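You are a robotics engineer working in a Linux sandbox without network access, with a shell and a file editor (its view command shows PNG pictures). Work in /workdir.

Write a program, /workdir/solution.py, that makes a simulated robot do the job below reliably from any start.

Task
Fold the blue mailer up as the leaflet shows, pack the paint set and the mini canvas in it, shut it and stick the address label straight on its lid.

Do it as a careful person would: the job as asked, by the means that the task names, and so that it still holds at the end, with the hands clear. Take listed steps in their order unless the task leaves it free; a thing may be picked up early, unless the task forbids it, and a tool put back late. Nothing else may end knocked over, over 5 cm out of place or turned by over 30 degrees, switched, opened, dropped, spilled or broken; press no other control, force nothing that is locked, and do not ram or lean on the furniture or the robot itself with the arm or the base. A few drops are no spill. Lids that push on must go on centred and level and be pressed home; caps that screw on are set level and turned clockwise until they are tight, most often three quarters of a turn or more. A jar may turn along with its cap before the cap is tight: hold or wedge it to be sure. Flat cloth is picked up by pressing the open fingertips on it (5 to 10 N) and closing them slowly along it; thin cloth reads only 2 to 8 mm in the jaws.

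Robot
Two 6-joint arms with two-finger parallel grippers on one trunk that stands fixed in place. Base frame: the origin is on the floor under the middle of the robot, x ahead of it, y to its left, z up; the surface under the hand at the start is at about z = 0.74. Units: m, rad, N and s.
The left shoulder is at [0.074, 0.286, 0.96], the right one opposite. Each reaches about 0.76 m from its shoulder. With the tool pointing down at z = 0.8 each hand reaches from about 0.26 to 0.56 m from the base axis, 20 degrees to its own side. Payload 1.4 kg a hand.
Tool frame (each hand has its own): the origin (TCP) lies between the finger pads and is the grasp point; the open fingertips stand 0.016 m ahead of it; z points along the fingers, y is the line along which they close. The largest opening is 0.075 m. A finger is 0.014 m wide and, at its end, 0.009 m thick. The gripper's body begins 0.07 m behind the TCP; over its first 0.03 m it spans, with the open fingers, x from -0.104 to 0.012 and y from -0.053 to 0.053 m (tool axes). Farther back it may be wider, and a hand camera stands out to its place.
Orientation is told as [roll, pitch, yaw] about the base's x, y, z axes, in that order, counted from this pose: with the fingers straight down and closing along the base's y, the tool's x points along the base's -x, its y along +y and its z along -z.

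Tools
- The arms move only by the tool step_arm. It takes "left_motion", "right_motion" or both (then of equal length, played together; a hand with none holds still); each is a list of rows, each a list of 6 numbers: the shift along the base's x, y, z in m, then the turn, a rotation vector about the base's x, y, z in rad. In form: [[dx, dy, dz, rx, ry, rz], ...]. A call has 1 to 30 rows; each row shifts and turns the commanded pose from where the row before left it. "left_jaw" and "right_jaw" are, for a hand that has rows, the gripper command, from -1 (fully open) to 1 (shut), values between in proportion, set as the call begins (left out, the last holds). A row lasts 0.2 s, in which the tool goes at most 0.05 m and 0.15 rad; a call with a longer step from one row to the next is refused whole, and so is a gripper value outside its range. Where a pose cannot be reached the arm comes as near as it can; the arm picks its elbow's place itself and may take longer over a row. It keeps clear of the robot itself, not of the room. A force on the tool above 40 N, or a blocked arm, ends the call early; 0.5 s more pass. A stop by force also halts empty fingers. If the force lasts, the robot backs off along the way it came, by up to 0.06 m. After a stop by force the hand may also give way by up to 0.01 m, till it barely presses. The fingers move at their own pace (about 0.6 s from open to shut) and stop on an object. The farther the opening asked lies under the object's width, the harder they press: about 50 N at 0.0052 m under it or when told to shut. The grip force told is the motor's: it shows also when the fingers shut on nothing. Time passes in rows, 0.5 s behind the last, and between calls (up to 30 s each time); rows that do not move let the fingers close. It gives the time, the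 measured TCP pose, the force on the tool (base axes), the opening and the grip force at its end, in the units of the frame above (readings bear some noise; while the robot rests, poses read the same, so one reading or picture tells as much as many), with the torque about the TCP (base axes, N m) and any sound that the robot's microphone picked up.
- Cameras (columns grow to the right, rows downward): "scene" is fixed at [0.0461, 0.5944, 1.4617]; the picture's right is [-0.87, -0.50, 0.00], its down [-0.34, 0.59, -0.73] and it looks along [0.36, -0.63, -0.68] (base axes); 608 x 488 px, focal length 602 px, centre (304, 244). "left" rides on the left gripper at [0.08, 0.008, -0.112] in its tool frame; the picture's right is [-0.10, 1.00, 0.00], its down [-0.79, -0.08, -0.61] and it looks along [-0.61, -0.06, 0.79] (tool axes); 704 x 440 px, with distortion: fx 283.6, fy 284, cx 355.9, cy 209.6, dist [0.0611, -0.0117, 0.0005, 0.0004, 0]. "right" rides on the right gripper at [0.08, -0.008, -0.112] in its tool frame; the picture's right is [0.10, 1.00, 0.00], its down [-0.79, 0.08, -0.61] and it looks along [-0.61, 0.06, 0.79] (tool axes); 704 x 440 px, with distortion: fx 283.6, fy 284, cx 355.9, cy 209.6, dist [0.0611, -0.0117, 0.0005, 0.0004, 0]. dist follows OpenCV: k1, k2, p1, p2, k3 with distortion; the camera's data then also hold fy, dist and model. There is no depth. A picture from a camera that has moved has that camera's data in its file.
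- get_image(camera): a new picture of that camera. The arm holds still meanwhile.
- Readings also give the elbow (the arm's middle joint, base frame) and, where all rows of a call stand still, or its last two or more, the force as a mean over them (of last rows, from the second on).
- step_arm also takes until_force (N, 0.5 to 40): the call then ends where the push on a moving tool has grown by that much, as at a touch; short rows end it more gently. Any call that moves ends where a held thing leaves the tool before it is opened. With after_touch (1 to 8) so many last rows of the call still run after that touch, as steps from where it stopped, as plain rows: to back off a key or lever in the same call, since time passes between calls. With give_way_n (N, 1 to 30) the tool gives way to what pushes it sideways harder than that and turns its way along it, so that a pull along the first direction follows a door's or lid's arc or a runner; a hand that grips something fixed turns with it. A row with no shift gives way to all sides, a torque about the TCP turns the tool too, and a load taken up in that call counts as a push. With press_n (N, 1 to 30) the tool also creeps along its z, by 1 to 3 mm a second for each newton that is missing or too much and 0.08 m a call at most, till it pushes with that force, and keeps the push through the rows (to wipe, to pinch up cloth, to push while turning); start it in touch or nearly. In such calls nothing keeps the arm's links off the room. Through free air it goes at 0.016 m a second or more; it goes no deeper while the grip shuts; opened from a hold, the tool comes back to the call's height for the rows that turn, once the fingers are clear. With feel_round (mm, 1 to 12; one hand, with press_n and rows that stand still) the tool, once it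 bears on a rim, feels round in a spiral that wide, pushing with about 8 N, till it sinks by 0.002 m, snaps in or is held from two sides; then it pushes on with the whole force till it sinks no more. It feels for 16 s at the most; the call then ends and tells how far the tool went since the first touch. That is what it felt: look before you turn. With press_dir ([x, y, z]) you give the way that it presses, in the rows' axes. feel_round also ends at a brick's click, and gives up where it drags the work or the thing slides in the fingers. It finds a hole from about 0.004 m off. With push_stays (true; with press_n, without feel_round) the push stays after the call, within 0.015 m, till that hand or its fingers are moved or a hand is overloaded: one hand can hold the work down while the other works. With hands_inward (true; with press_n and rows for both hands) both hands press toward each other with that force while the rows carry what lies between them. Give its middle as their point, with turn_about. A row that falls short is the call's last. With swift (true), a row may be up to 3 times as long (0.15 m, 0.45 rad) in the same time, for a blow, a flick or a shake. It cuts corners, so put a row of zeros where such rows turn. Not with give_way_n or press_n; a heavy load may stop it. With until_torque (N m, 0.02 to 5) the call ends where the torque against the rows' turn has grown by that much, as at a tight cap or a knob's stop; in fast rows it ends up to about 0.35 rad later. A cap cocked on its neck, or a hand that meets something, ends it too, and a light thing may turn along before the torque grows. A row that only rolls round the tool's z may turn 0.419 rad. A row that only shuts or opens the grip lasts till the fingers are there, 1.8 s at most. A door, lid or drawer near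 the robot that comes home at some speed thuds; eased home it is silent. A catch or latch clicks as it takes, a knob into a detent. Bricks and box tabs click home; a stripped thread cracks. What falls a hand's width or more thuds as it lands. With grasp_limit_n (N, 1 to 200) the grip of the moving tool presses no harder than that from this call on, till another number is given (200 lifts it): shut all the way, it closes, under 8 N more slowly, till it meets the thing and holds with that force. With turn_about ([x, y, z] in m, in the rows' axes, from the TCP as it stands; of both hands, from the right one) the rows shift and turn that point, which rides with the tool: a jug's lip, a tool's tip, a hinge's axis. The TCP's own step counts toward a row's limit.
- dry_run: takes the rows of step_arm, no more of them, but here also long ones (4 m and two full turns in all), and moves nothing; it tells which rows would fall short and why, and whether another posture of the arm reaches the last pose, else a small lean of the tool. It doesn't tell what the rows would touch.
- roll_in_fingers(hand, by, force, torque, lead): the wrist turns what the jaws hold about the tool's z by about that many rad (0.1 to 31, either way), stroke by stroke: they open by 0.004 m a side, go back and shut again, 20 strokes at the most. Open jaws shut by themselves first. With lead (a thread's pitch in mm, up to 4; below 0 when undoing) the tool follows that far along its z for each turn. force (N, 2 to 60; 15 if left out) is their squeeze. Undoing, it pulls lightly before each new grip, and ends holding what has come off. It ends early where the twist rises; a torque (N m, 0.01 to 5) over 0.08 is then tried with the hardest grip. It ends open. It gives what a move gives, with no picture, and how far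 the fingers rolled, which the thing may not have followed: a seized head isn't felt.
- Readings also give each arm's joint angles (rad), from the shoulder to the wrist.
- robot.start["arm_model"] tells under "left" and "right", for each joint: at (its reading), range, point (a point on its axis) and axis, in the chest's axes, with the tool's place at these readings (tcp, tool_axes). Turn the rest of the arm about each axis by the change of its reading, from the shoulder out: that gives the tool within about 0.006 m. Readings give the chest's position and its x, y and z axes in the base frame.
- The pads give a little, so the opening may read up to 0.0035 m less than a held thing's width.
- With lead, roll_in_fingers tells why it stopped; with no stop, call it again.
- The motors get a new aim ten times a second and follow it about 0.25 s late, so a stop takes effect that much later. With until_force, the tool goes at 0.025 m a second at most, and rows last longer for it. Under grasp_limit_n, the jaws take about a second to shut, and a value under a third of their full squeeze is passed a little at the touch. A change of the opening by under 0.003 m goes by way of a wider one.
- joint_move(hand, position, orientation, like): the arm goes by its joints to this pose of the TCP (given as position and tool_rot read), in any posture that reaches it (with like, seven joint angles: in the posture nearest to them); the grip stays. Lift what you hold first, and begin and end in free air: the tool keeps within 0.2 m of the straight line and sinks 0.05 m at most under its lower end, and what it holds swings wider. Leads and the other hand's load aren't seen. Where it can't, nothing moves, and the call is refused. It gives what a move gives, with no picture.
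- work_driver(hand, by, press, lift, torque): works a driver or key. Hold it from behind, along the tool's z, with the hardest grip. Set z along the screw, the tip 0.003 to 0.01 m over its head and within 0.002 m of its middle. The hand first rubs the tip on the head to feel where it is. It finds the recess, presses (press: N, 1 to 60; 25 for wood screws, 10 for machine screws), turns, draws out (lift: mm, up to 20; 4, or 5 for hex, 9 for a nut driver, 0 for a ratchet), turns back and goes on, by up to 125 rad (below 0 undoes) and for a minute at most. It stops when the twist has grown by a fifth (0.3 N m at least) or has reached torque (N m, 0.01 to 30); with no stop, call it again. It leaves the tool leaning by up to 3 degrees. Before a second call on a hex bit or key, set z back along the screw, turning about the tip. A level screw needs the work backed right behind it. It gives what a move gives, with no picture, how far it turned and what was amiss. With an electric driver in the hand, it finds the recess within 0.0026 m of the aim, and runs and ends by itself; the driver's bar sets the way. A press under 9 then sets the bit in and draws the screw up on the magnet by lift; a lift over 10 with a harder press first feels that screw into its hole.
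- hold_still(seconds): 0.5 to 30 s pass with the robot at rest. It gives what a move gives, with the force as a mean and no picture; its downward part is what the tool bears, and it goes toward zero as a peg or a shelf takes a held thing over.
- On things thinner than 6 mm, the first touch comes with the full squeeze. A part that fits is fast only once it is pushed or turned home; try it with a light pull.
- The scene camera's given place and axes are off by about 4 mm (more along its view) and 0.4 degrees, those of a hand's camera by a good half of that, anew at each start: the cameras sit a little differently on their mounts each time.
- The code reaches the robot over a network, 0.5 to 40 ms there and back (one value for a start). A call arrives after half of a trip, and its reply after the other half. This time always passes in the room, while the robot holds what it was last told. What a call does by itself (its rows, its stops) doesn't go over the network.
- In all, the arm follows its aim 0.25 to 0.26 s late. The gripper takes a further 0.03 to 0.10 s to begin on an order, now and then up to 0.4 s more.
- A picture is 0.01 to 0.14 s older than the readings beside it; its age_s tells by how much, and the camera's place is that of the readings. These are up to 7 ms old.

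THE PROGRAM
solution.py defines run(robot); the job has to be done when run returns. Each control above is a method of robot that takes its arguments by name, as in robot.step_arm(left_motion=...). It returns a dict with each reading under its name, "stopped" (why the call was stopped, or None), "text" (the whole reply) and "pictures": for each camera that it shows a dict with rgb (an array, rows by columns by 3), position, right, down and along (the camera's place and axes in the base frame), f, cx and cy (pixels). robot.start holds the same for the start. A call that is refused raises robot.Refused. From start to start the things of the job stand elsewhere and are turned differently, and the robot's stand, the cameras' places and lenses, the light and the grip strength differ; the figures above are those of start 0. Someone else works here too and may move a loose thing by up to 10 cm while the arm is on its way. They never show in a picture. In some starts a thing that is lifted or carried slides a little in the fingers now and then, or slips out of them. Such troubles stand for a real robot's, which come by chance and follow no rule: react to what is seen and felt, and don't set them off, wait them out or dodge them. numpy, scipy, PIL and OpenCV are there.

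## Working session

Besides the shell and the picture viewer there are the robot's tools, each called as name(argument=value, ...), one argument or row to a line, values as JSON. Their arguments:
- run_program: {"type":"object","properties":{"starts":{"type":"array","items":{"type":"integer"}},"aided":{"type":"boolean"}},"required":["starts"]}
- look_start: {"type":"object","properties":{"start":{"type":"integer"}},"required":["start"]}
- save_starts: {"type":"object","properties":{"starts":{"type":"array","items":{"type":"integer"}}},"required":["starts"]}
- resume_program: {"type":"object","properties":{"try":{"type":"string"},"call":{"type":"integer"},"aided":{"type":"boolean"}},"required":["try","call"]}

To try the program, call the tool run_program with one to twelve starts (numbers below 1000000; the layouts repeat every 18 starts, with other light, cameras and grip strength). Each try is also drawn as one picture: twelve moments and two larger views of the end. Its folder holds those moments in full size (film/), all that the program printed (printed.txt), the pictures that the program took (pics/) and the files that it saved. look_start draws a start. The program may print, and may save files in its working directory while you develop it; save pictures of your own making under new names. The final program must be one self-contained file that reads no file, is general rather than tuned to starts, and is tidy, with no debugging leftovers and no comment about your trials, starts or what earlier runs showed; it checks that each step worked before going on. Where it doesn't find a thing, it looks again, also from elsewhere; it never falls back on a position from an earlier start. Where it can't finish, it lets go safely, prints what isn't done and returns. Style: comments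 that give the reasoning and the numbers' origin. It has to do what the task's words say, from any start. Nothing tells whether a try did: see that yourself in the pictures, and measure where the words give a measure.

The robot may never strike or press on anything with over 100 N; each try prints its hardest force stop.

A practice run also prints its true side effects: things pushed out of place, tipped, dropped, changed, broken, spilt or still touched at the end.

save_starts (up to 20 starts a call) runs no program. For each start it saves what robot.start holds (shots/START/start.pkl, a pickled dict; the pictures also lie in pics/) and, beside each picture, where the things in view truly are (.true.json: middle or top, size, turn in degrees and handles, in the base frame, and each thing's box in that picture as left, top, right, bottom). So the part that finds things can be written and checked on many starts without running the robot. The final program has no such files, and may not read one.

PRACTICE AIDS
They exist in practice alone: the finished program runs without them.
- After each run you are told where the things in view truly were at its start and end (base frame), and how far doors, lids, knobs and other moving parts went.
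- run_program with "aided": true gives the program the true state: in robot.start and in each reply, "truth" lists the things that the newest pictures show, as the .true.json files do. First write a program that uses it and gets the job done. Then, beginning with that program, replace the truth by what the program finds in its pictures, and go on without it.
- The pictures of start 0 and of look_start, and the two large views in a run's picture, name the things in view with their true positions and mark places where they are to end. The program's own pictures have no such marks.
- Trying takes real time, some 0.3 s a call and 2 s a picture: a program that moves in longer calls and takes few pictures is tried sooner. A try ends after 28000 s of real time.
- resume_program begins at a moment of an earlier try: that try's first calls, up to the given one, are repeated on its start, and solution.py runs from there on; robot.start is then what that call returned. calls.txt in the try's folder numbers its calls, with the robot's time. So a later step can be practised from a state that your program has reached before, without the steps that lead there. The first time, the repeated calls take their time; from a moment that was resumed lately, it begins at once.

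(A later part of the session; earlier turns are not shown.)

```bash
cd /workdir && wc -l src/*.py x.py e50.py && cat src/fold.py
```

```text
   213 src/arm.py
   286 src/bench.py
   146 src/blank.py
    46 src/dev.py
   511 src/fold.py
    92 src/hand.py
   184 src/kin.py
   136 src/mailer.py
   249 src/pack.py
   271 src/plan.py
    80 src/see.py
   106 src/survey.py
    92 src/things.py
    76 x.py
    31 e50.py
  2519 total


def straddle(crease, inner, lean, width, flip):
    """The hand with its jaws across a crease: the inner pad's tip at (outward, up), leaning inward by lean degrees."""
    R = rot(-math.radians(lean) * EY)
    return crease @ tool(np.array([inner[0], 0, inner[1]]) + R[:, 0] * width / 2, -R[:, 2], flip * R[:, 0])


def standing(crease, at, lean, width, flip, above=0.0):
    """The same with the inner finger standing on the card; as it leans it rolls onto its tip's far corner."""
    turn, thick = math.radians(lean), 0.0076
    inner = (at - thick * (1 - math.cos(turn)), CARD / 2 + above + thick * max(0, math.sin(turn)))
    return straddle(crease, inner, lean, width, flip)


APPROACH = np.array([pose([0, 0, -d]) for d in (0.008, 0.02, 0.04, 0.06)])
SLANTS = [(0, 0)] + list(itertools.product(range(0, 360, 30), (12, 24, 35)))


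def floor_holds(m, states, spots, slants=SLANTS, facings=range(0, 360, 45), graze=0.0):
    """Ways to hold the mailer down with shut fingertips, clear of the panels in all these states."""
    keys = list(itertools.product(spots, slants, facings))
    return clear_holds(m, states, keys, [m.touching(*spot, m.leaning(*slant, facing), 1) for spot, slant, facing in keys], 0.1, graze)


def wall_holds(m, states, side, places, slants, facings=range(0, 360, 45)):
    """The same on top of a locked side wall."""
    keys = list(itertools.product(places, slants, facings))
    return clear_holds(m, states, keys, [standing_on(m.at("floor", side * 85, v, HEIGHT), m.leaning(*slant, facing))
                                         for v, slant, facing in keys], 0.04)


def rim_holds(m, states, places):
    """The same on the outer edge of either side wall, clear of the lid as it comes down between them."""
    keys = [((side, v), (90 - side * (90 + turn), lean), facing) for side, v, turn, lean, facing
            in itertools.product((1, -1), places, (-35, 0, 35), (15, 28), range(0, 360, 45))]
    return clear_holds(m, states, keys, [with_tip(m.at("floor", side * 89, v, HEIGHT), m.leaning(*slant, facing))
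                                         for (side, v), slant, facing in keys], 0.05, 0.002)


def standing_on(point, axes):
    """The tool pose with the lowest part of the shut fingertips on a point."""
    corners = (FINGER_EDGES[:4] - TIP * EZ) @ axes.T
    weights = np.exp(-corners[:, 2] / 0.001)
    return with_tip(point - np.r_[weights @ corners[:, :2] / weights.sum(), corners[:, 2].min()], axes)


def clear_holds(m, states, keys, poses, approach, graze=0.0):
    poses = np.array(poses)
    above = poses @ pose([0, 0, -approach])
    gap = np.min([state.gap(placed(poses, upper(SHUT_HAND, 0.012))) + graze for state in states]
                 + [m.gap(placed(poses @ pose([0, 0, -d]), SHUT_HAND)) for d in np.linspace(0.3, 1, 3) * approach], 0)
    return [Way([A, T], SHUT_HAND, key, key[1][1] * 1e-4 + max(0, 0.009 - g), presses=True)
            for A, T, key, g in zip(above, poses, keys, gap) if g > 0.005]


class Crease(Step):
    """Folds a flap of the flat blank with one hand.

    One finger holds the card down at the crease, the other takes the flap's cut edge by friction, and the hand
    rocks. Each stroke leaves the flap steeper, until the edge slides up the pad and the jaws shut on the flap.
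    """
    ROCK = 42   # less gains too little a stroke against the card's spring-back

    def __init__(self, flap, length, places, goal=None, upright=85, enough=57):
        self.flap, self.length, self.places, self.goal, self.enough = flap, length / 1000, places, goal, enough
        self.upright = upright
        self.name = f"crease the {flap if isinstance(flap, str) else flap[0]} flap"
        self.end = ("inner", flap[1]) if flap[0] == "top" else flap

    def done(self, m, tries):
        return m.slope(self.end) > (self.upright if self.goal and tries < 2 else self.enough)

    def states(self, m):
        return [m, m.folded({self.flap: 90})]

    def ways(self, m):
        ways = []
        for along, flip in itertools.product(self.places, (1, -1)):
            C = m.crease(self.flap, along)
            poses = [standing(C, -0.01, 0, 0.075, flip, 0.075), standing(C, -0.004, 0, 0.075, flip),
                     standing(C, -0.004, self.ROCK, 0.075, flip), standing(C, -0.004, self.ROCK, 0, flip),
                     standing(C, -0.004, 0, 0, flip)]
            if self.goal:
                poses += [standing(C, -0.048, 47, 0.05, flip), standing(C, -self.length, 0, 0.075, flip)]
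            balls = [placed(T, upper(OPEN_HAND if k < 3 else SHUT_HAND, 0.03)) for k, T in enumerate(poses)]
            if m.gap(np.vstack(balls), [self.flap, self.end]) > 0.006:
                ways.append(Way(poses, OPEN_HAND, (along, flip)))
        self.support = [1000 * apply(m.crease(self.flap, along), [out, 0, 0])[:2]
                        for along in self.places for out in (-0.015, 0.02)]
        return ways

    def run(self, bench, arm, way, *_):
        station, idle = bench.mailer.T, 0
        # On the flat card the outer finger must reach down to the table, 3 mm under the inner one.
        dip = -3.5
        bench.travel(arm, station @ way.poses[0], 0.075)
        while (rest := bench.mailer.slope(self.end)) <= self.enough:
            before = bench.mailer.crease(self.flap, way.how[0])
            self.stroke(bench, arm, *way.how, dip if rest < 8 else 0)
            bench.look(arm)
            if bench.mailer.slope(self.end) < rest + 3:
                idle += 1
                # If the card has slid, the inner finger didn't hold it; if not, the outer one passed over its edge.
                dip += 2.5 if (inv(before) @ bench.mailer.crease(self.flap, way.how[0]))[0, 3] < -0.005 else -2
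            if idle > 2 or np.linalg.norm((bench.mailer.T - station)[:3, 3]) > 0.035:
                raise Trouble("a flap doesn't stay up")
        for _ in range(3 if self.goal else 0):
            self.fold_over(bench, arm, *way.how)
            bench.look(arm)
            if self.done(bench.mailer, 0) or np.linalg.norm((bench.mailer.T - station)[:3, 3]) > 0.035:
                break
        if not self.goal:
            bench.rig.move({arm: shifted(arm.aim, 0.075 * EZ)}, speed=0.15)

    def stroke(self, bench, arm, along, flip, lean):
        rig, rest = bench.rig, bench.mailer.slope(self.end)
        C = Mailer(bench.mailer.T).crease(self.flap, along)

        def aim(lean, width, force=0, above=0.0, at=-0.004, rise=0.0):
            T = standing(C, at, lean, width, flip, above) @ pose([0, 0, -rise])
            return arm.loaded(T, -force * EZ, apply(C, [at - 0.004, 0, CARD / 2]) if lean >= 0 else None)

        def rise(width):
            """A stiff flap's edge may stick on the pad as the jaws close, so the hand rises with it."""
            height = math.sqrt(max(0, self.length ** 2 - width ** 2)) - self.length * math.sin(math.radians(rest))
            return max(0, height) if steep and self.end == self.flap else 0

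        def rock(width, force, rise=0.0):
            rig.move({arm: [aim(lean, width - 0.00012 * lean * (width > 0.01), force, rise=rise)
                            for lean in np.linspace(0, self.ROCK, 6)]}, speed=0.06, again=1)

        # Under 33 degrees, the friction angle of pad and card, the edge can't slide up the pad.
        steep = rest > 34
        width = self.length * math.cos(math.radians(rest)) + 0.004
        wide = min(0.075, width + 0.012)
        at = -0.004 - (wide - width) / 2
        rig.move({arm: aim(lean, wide, 0, 0.008, at)}, speed=0.15, jaws={arm: wide})
        rig.settle(arm)
        rig.move({arm: [aim(lean, wide, 0, -0.002, at), aim(lean, wide, 14, 0, at)]}, speed=0.08)
        for _ in range(6):
            ask, before = min(width, arm.opening) - 0.012, arm.opening
            middle = (width + ask) / 2 if steep else width
            rig.play({arm: [aim(lean, middle, 14 if steep else 16, rise=rise(middle))] * 2}, {arm: ask},
                     again=2, grasp_limit_n=16 if steep else 11)
            width = min(width + 0.004, arm.opening)
            if width < 0.7 * self.length or (arm.opening > before - 0.003 and arm.squeeze > 7):
                break
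        if width < 0.7 * self.length and rest > 15:
            for width in np.linspace(width, 0, 4)[1:]:
                rig.play({arm: [aim(0, max(width, CARD), 10, at=-0.004 if width else -0.002, rise=rise(width))] * 2},
                         {arm: width}, again=2, grasp_limit_n=25)
            high = max(0, rise(0) - 0.004)
            rock(CARD, 10 if high else 14, high)
            rig.move({arm: [aim(20, CARD, 8, rise=high), aim(0, CARD, 2, rise=high)]}, speed=0.1)
            rig.play({arm: [aim(0, 0.075, 0, high + above, -0.0375) for above in (0.002, 0.008, 0.008)]}, {arm: 0.075})
        elif width < 0.7 * self.length:
            rig.move({arm: [aim(0, width, 0, 0.008)] * 3}, jaws={arm: 0.075})
        else:
            rock(width, 19)
            rig.play({arm: [aim(self.ROCK, (arm.opening + 0.075) / 2, 10)] + [aim(self.ROCK, 0.075, 5)] * 2},
                     {arm: 0.075})
            rig.move({arm: [aim(self.ROCK, 0.075, 0, 0.004), aim(self.ROCK / 2, 0.075, 0, 0.006),
                            aim(0, 0.075, 0, 0.008)]}, speed=0.1)

    def fold_over(self, bench, arm, along, flip):
        """The inner finger holds the card down farther in, and the outer one pushes the flap over toward it."""
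        rig, C = bench.rig, bench.mailer.crease(self.flap, along)
        rest = math.radians(bench.mailer.angles[self.flap])
        # The steeper the flap stands already, the farther in the jaws reach, and the longer their lever may be.
        at = -min(self.length + 0.003, 0.07 - self.length * math.cos(rest))
        hinge, lever = np.array([at - 0.0076, CARD / 2]), 0.7 * self.length + 0.75 * max(0, -at - 0.05)
        span = np.ptp(PANELS[self.flap][3] @ np.abs(PANELS[self.flap][2][1::-1]))

        def push(angle):
            """The outer fingertip on the flap; the inner one keeps pressing with 11 N besides."""
            turn = math.radians(angle)
            normal = np.array([-math.sin(turn), math.cos(turn)])
            chord = lever * np.array([math.cos(turn), math.sin(turn)]) - CARD / 2 * normal - hinge
            width = np.linalg.norm(chord) - 0.0076
            T = standing(C, at, math.degrees(math.atan2(chord[1], chord[0])), width, flip)
            down = max(0, -normal[1]) * crease_moment(span, angle) / lever
            force = max(17, 11 + down)
            x, z = hinge + chord * down / force
            rig.move({arm: arm.loaded(T, -force * EZ, apply(C, [x, 0, z]))}, speed=0.08, jaws={arm: width},
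                     again=2, grasp_limit_n=40)

        above = standing(C, at, 0, 0.075, flip, 0.075)
        if arm.aim[2, 3] > above[2, 3] - 0.02:
            rig.move({arm: above}, speed=0.1, jaws={arm: 0.075})
        rig.move({arm: [standing(C, at, 0, 0.075, flip, 0.008), standing(C, at, 0, 0.075, flip, -0.002),
                        arm.loaded(standing(C, at, 0, 0.075, flip), -14 * EZ)]}, speed=0.08, jaws={arm: 0.075})
        for angle in np.arange(self.goal, 90, -12)[::-1]:
            push(angle)
        rig.wait(10)
        debug_look(bench, arm, 'held', at * 1000)
        for angle in (self.goal - 20, 120, 100):
            push(angle)
        rig.move({arm: standing(C, at, 5, 0.075, flip, 0.005)}, speed=0.1, jaws={arm: 0.075})
        rig.move({arm: above}, speed=0.15)


class BackWall(Step):
    """Lifts the lid by its flap, takes hold of the lid itself and pushes the back wall over with it."""
    name = "fold the back wall"
    support = [(0, 0), (0, 49), (0, -30)]
    LIFT = [(0, 90), (20, 68), (40, 46), (60, 24), (80, 0)]                # back wall, tuck flap
    PUSH = np.array([(55, 0), (70, -18), (92, -44), (120, -75), (138, -98), (150, -96), (180, -100)])   # back wall, lid
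    GRIP = 182   # mm on the blank
    FREE, GOAL = 134, 166   # from the first on, pressing straight down will do, and the other hand makes way

    def done(self, m, tries):
        return m.angles["back"] > 62

    def pushed(self, m, angle):
        return m.folded({"back": angle, "lid": np.interp(angle, *self.PUSH.T), "tuck": 0})

    def states(self, m):
        return [m.folded({"back": b, "lid": 0, "tuck": t}) for b, t in self.LIFT] + [
            self.pushed(m, 110), self.pushed(m, self.FREE + 6), m.folded({"back": 76, "lid": -48, "tuck": 15})]

    def holds(self, m):
        # Only a slot is left between the two walls, so the fingers stand with their thin way across it.
        slants = [(math.degrees(math.atan2(v, u)), math.hypot(u, v)) for u in (-20, -10, 0, 10, 20) for v in (0, -4)]
        return floor_holds(m, self.states(m), [("floor", u, v) for u in (-45, -25, 0, 25, 45) for v in (-13, -18)], slants,
                           (0, 180), 0.003)

    def ways(self, m):
        ways = []
        for u, flip, tilt in itertools.product((-25, 25), (1, -1), (0, -20, 20)):
            first = m.grasping("tuck", u, 210, flip, tilt)
            lift = [m.folded({"back": b, "lid": 0, "tuck": t}).grasping("tuck", u, 210, flip, tilt) for b, t in self.LIFT]
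            push = [self.on_lid(m, b, u, flip, tilt) for b in (55, 110, 140, self.GOAL)]
            last = self.released(m, u, flip, tilt)
            poses = [shifted(first, -0.06 * first[:3, 2]), first] + lift + push + [shifted(last, -0.09 * last[:3, 2])]
            if self.pushed(m, 110).gap(placed(push[1], AJAR_HAND), ["lid", "tuck"]) > 0.004:
                ways.append(Way(poses, AJAR_HAND, (u, flip, tilt), abs(tilt) * 1e-4, shared=slice(-2)))
        return ways

    def released(self, m, u, flip, tilt):
        return m.folded({"back": 93, "lid": -50}).grasping("lid", u, self.GRIP, flip, tilt)

    def on_lid(self, m, angle, u, flip, tilt):
        return self.pushed(m, angle).grasping("lid", u, self.GRIP, flip, tilt)

    def run(self, bench, arm, way, holder, hold):
        rig, m = bench.rig, bench.mailer
        u, *how = way.how
        wall, depth = 0.0592, self.GRIP / 1000 - 0.1082

        def on_flap(back, tuck):
            return m.folded({"back": back, "lid": 0, "tuck": tuck}).grasping("tuck", u, 210, *how)

        def tips():
            return apply(inv(m.crease("back")), tip_of(arm.now()))[[0, 2]]

        def wall_angle():
            bend = math.acos(np.clip((tips() @ tips() - wall ** 2 - depth ** 2) / (2 * wall * depth), -1, 1))
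            return math.degrees(math.atan2(*tips()[::-1]) + math.atan2(depth * math.sin(bend), wall + depth * math.cos(bend)))

        def sunk(angle):
            """The wall's angle by the fingertips' height alone; the lid gives by 6 degrees between the pads."""
            slope = math.radians(self.pushed(m, angle).slope("lid") - 6)
            return 180 - math.degrees(math.asin(np.clip((tips()[1] - depth * math.sin(slope)) / wall, 0, 1)))

        def aim(angle, straight_down=False):
            """With the load that the two creases put on the hand, and a push that keeps the floor from tipping."""
            now = self.pushed(m, angle)
            twist = crease_moment(0.157, -now.angles["lid"])
            normal = now.way("back", 0, 0, 1)
            push = 0.65 * (crease_moment(0.17, angle) + twist) / wall
            push = push * EZ / normal[2] if straight_down else push * normal - 4 * now.way("back", 0, 1, 0)
            return arm.loaded(self.on_lid(m, angle, u, *how), push, now.at("lid", u, 108.2), 0.7 * twist * now.way("lid", -1, 0, 0))

        bench.press(holder, hold, 21)
        bench.travel(arm, m.T @ way.poses[0], 0.04)
        rig.move({arm: m.T @ way.poses[1]}, speed=0.1)
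        rig.grip({arm: 0}, grasp_limit_n=200)
        rig.move({arm: [on_flap(*key) for key in self.LIFT]}, speed=0.1)
        debug_look(bench, arm, "lift")
        # The grip is changed where wall and lid stay by themselves; under load the lid's crease would give way.
        rig.move({arm: [on_flap(68, 5), on_flap(55, 10)]}, speed=0.1)
        rig.grip({arm: 0.02})
        rig.move({arm: self.on_lid(m, 55, u, *how)}, speed=0.06)
        rig.grip({arm: 0})
        debug_look(bench, arm, "regrip")
        angle = 122
        rig.move({arm: [aim(a) for a in (70, 85, 100, 112, angle)]}, speed=0.06)
        for _ in range(4):
            if wall_angle() < self.FREE - 2:
                angle = min(angle + 0.9 * (self.FREE - wall_angle()), 145)
                rig.move({arm: [aim(angle)] * 2}, speed=0.06)
        rig.move({arm: aim(self.FREE + 2, straight_down=True)}, speed=0.06)
        debug_look(bench, arm, "free", angle, wall_angle(), sunk(self.FREE + 2))
        bench.let_go(holder)
        bench.mailer = self.pushed(m, self.FREE + 4)
        bench.park(holder)
        angle = self.GOAL - 6
        rig.move({arm: [aim(a, straight_down=True) for a in np.linspace(self.FREE + 8, angle, 3)]}, speed=0.06)
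        for _ in range(4):
            if sunk(angle) < self.GOAL - 2 and arm.force[2] < 28:
                angle = min(angle + self.GOAL - sunk(angle), angle + 8, 180)
                rig.move({arm: [aim(angle, straight_down=True)] * 2}, speed=0.06)
        rig.wait(10)
        debug_look(bench, arm, "back", angle, wall_angle(), sunk(angle))
        rig.move({arm: [self.on_lid(m, angle, u, *how) for angle in (150, 130, 110)] + [self.released(m, u, *how)]}, speed=0.08)
        rig.grip({arm: 0.02})
        rig.move({arm: shifted(arm.aim, -0.09 * arm.aim[:3, 2])}, speed=0.15)
        bench.mailer = m.folded({"back": 90, "lid": -55, "tuck": 30})
        bench.look(arm)


def side_holds(m, states, side):
    """Holds at the far end from the side that is being worked on."""
    slants = [(0, 0)] + [(90 + side * (90 + turn), lean) for turn in (-50, 0, 50) for lean in (14, 26)]
    if m.angles["outer", -side] < 8:
        return floor_holds(m, states, [(("outer", -side), -side * 118, 0)], slants)
    if m.locked(-side):
        return wall_holds(m, states, -side, (-15, 15), slants)
    return floor_holds(m, states, [("floor", -side * 45, -5)], slants)


class Ear(Step):
    """Pinches an ear from above and turns it round its upright crease, so that its wall bears no load."""
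    OUT, UP, GOAL, LET_GO = 31, 29, 136, 80   # mm from the ear's crease and from its wall's; degrees

    def __init__(self, wall, side):
        self.wall, self.ear, self.side, self.name = wall, (wall + " ear", side), side, f"turn a {wall} ear in"
        self.upward = np.array([0, 1 if wall == "back" else -1, 0])

    def done(self, m, tries):
        return m.angles[self.ear] > 62

    def pinching(self, m, angle, flip, tilt):
        # An ear that is turned in would strike the floor if its wall leaned inward.
        F = m.folded({self.ear: angle, self.wall: min(m.angles[self.wall], max(89, 120 - angle))}).frame(self.ear)
        tip = apply(F, (self.side * (85 + self.OUT) * EX + (49 + self.UP) * self.upward + 1.5 * EZ) / 1000)
        lean = math.radians(tilt)
        return tool(tip, -F[:3, :3] @ (math.cos(lean) * self.upward + math.sin(lean) * self.side * EX), flip * F[:3, 2])

    def holds(self, m):
        return side_holds(m, [m], self.side)

    def ways(self, m):
        ways, rest = [], m.angles[self.ear]
        for ahead, flip, tilt in itertools.product((0, 20, 40), (1, -1), (0, -7, -14, 8, 18)):
            # The open jaws may start ahead of the ear, which saves the wrist some of its turn.
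            first, width = rest + ahead, 0.022 + 0.07 * math.tan(math.radians(ahead))
            poses = np.array([self.pinching(m, angle, flip, tilt) for angle in np.linspace(first, self.GOAL, 5)])
            last = self.pinching(m, self.LET_GO, flip, tilt)
            gap = min(m.gap(placed(poses[0] @ np.r_[[np.eye(4)], APPROACH], hand_shape(min(width, 0.075))), [self.ear]).min(),
                      m.gap(placed(poses, SHUT_HAND), [self.ear]).min() + 0.005)
            if gap > 0.003 and width < 0.085:
                poses = [poses[0] @ pose([0, 0, -0.05]), *poses, last @ pose([0, 0, -0.05])]
                ways.append(Way(poses, AJAR_HAND, (first, width, flip, tilt),
                                max(0, 0.008 - gap) + 1e-4 * abs(tilt) + 5e-5 * ahead))
        return ways

    def run(self, bench, arm, way, holder, hold):
        rig, m = bench.rig, bench.mailer
        first, width, *how = way.how
        bench.press(holder, hold, 14)
        bench.travel(arm, m.T @ way.poses[0], width)
        rig.move({arm: m.T @ way.poses[1]}, speed=0.1)
        rig.grip({arm: 0}, grasp_limit_n=200)
        if not 0.001 < arm.opening < 0.006:
            raise Trouble("the jaws missed the ear")
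        twist = crease_moment(0.054, self.GOAL) * m.crease(self.ear)[:3, 1]
        rig.move({arm: [self.pinching(m, angle, *how) for angle in np.linspace(first, self.GOAL - 15, 6)]
                  + [arm.loaded(self.pinching(m, self.GOAL, *how), np.zeros(3), torque=-twist)]}, speed=0.08)
        rig.wait(8)
        debug_look(bench, arm, 'ear')
        rig.move({arm: [self.pinching(m, angle, *how) for angle in np.linspace(self.GOAL, self.LET_GO, 4)]}, speed=0.08)
        rig.grip({arm: 0.022})
        rig.move({arm: m.T @ way.poses[-1]}, speed=0.15)
        bench.let_go(holder)
        bench.look(arm)


def with_side(m, side, outer, slope):
    """The mailer with an outer wall at one angle and the inner wall at another slope."""
    # The two creases beside the narrow strip on top share the bend.
    top = (slope - outer) / 2
    return m.folded({("outer", side): outer, ("top", side): top, ("inner", side): slope - outer - top})


class OuterWall(Step):
    """Lifts an outer wall off the table by its inner wall, so that a finger gets under it."""
    name = "raise a side wall"
    LIFT = [(0, 80), (20, 88), (40, 98), (60, 110), (82, 122)]   # outer wall, slope of the inner wall

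    def __init__(self, side):
        self.side = side

    def done(self, m, tries):
        return m.angles["outer", self.side] > 25

    def states(self, m):
        return [m, with_side(m, self.side, *self.LIFT[-1])]

    def holds(self, m):
        return side_holds(m, self.states(m), self.side)

    def ways(self, m):
        ways, inner = [], ("inner", self.side)
        for v, flip, tilt in itertools.product((-15, 15), (1, -1), (0, -20, 20)):
            states = [with_side(m, self.side, *at) for at in [(0, 65)] + self.LIFT + [(40, 90)]]
            poses = [state.grasping(inner, self.side * 188, v, flip, tilt) for state in states]
            poses = np.array([poses[0] @ pose([0, 0, -0.05])] + poses + [poses[-1] @ pose([0, 0, -0.05])])
            own = [(part, self.side) for part in ("outer", "top", "inner")]
            gap = min(m.gap(placed(poses, AJAR_HAND), own).min(), m.gap(placed(poses[:2], OPEN_HAND), own).min())
            if gap > 0.006:
                ways.append(Way(poses, AJAR_HAND, (v, flip, tilt), abs(tilt) * 1e-4))
        return ways

    def run(self, bench, arm, way, holder, hold):
        rig, poses = bench.rig, list(bench.mailer.T @ way.poses)
        bench.press(holder, hold, 20)
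        bench.travel(arm, poses[0], 0.075)
        rig.move({arm: poses[1]}, speed=0.1)
        rig.play({arm: [arm.aim] * 8}, {arm: 0}, grasp_limit_n=40)
        rig.move({arm: poses[2:-2]}, speed=0.08)
        rig.move({arm: poses[-2]}, speed=0.1)
        rig.grip({arm: 0.03})
        rig.move({arm: poses[-1]}, speed=0.15)
        bench.let_go(holder)
        bench.look(arm)


class RollOver(Step):
    """One finger tips the inner wall over, the other gets under the outer wall, and the jaws shut on both."""
    name = "roll a side wall over"
    # Outer wall, slope of the inner wall, the wrist's lean outward, and how far down the inner wall its finger is.
    CLOSE = [(54, 152, 45, 40), (80, 165, 40, 40), (90, 185, 28, 36), (90, 202, 22, 24), (90, 217, 16, 15)]
    WIPE = [(90, 235, 10, 14), (90, 249, 4, 17)]
    HOME = [(90, 258, 0, 30), (90, 262, 0, 46)]

    def __init__(self, side):
        self.side = side

    def done(self, m, tries):
        return m.locked(self.side)

    def states(self, m):
        return [m, with_side(m, self.side, 90, 180)]

    def holds(self, m):
        return side_holds(m, self.states(m), self.side)

    def jaws(self, m, v, flip, tilt, outer, slope, lean, reach, width=None):
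        """The hand's pose and opening with one finger so far down the inner wall and the other at the outer wall."""
        s = self.side
        m = with_side(m, s, outer, slope)
        R = m.crease(("outer", s))[:3, :3] @ rot(math.radians(lean) * EY)
        out, up, face = R[:, 0], R[:, 2], m.way(("inner", s), 0, 0, -1)
        tip = m.at(("inner", s), s * (154.1 + reach), v, 0) + 0.0076 * max(0, out @ face) * face
        if width is None:
            wall = np.array([m.at(("outer", s), s * u, v, 0) - tip for u in np.linspace(100, 148.8, 25)])
            width = (wall @ out)[wall @ up >= min(0, (wall @ up).max())].max()
        return tool(tip + out * width / 2, -rot(math.radians(tilt) * out) @ up, flip * out), width

    def stroke(self, m, *how):
        outer, slope = m.angles["outer", self.side], m.slope(("inner", self.side))
        width = self.jaws(m, *how, outer + 8, 135, 45, 40)[1] + 0.005
        keys = [(outer, min(slope, 135) - 22, 45, 40, width), (outer + 8, 135, 45, 40, width)]
        return [self.jaws(m, *how, *key) for key in keys + [key for key in self.CLOSE if key[0] > outer + 8]]

    def ways(self, m):
        ways = []
        own = [(part, self.side) for part in ("outer", "top", "inner", "front ear", "back ear")]
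        for how in itertools.product((-26, -18, 18, 26), (1, -1), (0, -8, 8, -15, 15)):
            stroke = self.stroke(m, *how) + [self.jaws(m, *how, *key) for key in self.WIPE[1:] + self.HOME[1:]]
            poses = [T for T, _ in stroke]
            gap = min(m.gap(placed(T, hand_shape(width)), own) for T, width in stroke)
            if gap > 0.003:
                poses = [poses[0] @ pose([0, 0, -0.03])] + poses + [poses[-1] @ pose([0, 0, -0.06])]
                ways.append(Way(poses, hand_shape(0.045), how, max(0, 0.008 - gap) + 1e-4 * abs(how[2])))
        return ways

    def run(self, bench, arm, way, holder, hold):
        rig, m = bench.rig, bench.mailer
        stroke = self.stroke(m, *way.how)
        bench.press(holder, hold, 20)
        bench.travel(arm, m.T @ way.poses[0], stroke[0][1])
        for T, width in stroke:
            rig.move({arm: T}, speed=0.08, jaws={arm: width}, grasp_limit_n=50)
        self.lock(bench, arm, way.how, holder)

    def lock(self, bench, arm, how, holder):
        rig, clicks, m = bench.rig, bench.rig.clicks, bench.mailer
        debug_look(bench, arm, 'over')
        for key in self.WIPE + self.HOME:
            T, width = self.jaws(m, *how, *key)
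            T = arm.loaded(T, -8 * EZ, m.at("floor", self.side * 75, how[0], 45))
            rig.move({arm: T}, speed=0.03, jaws={arm: width})
            if key == self.WIPE[-1]:
                rig.wait(8)
            debug_look(bench, arm, 'wipe', key[1], round(width * 1000, 1))
        rig.play({arm: [arm.aim] * 6}, {arm: 0.009 * (m.angles["front"] < 20)})
        debug_look(bench, arm, 'clamp')
        if rig.clicks == clicks:
            T = self.jaws(m, *how, 90, 270, -14, 50)[0]
            rig.move({arm: T}, speed=0.03)
            debug_look(bench, arm, 'lean')
        T = self.jaws(m, *how, 90, 270, 0, 46)[0]
        rig.move({arm: T}, speed=0.03, jaws={arm: 0.016})
        debug_look(bench, arm, '16')
        rig.grip({arm: 0.03})
        rig.move({arm: shifted(T, 0.07 * EZ)}, speed=0.1)
        bench.let_go(holder)
        bench.look(arm)
```

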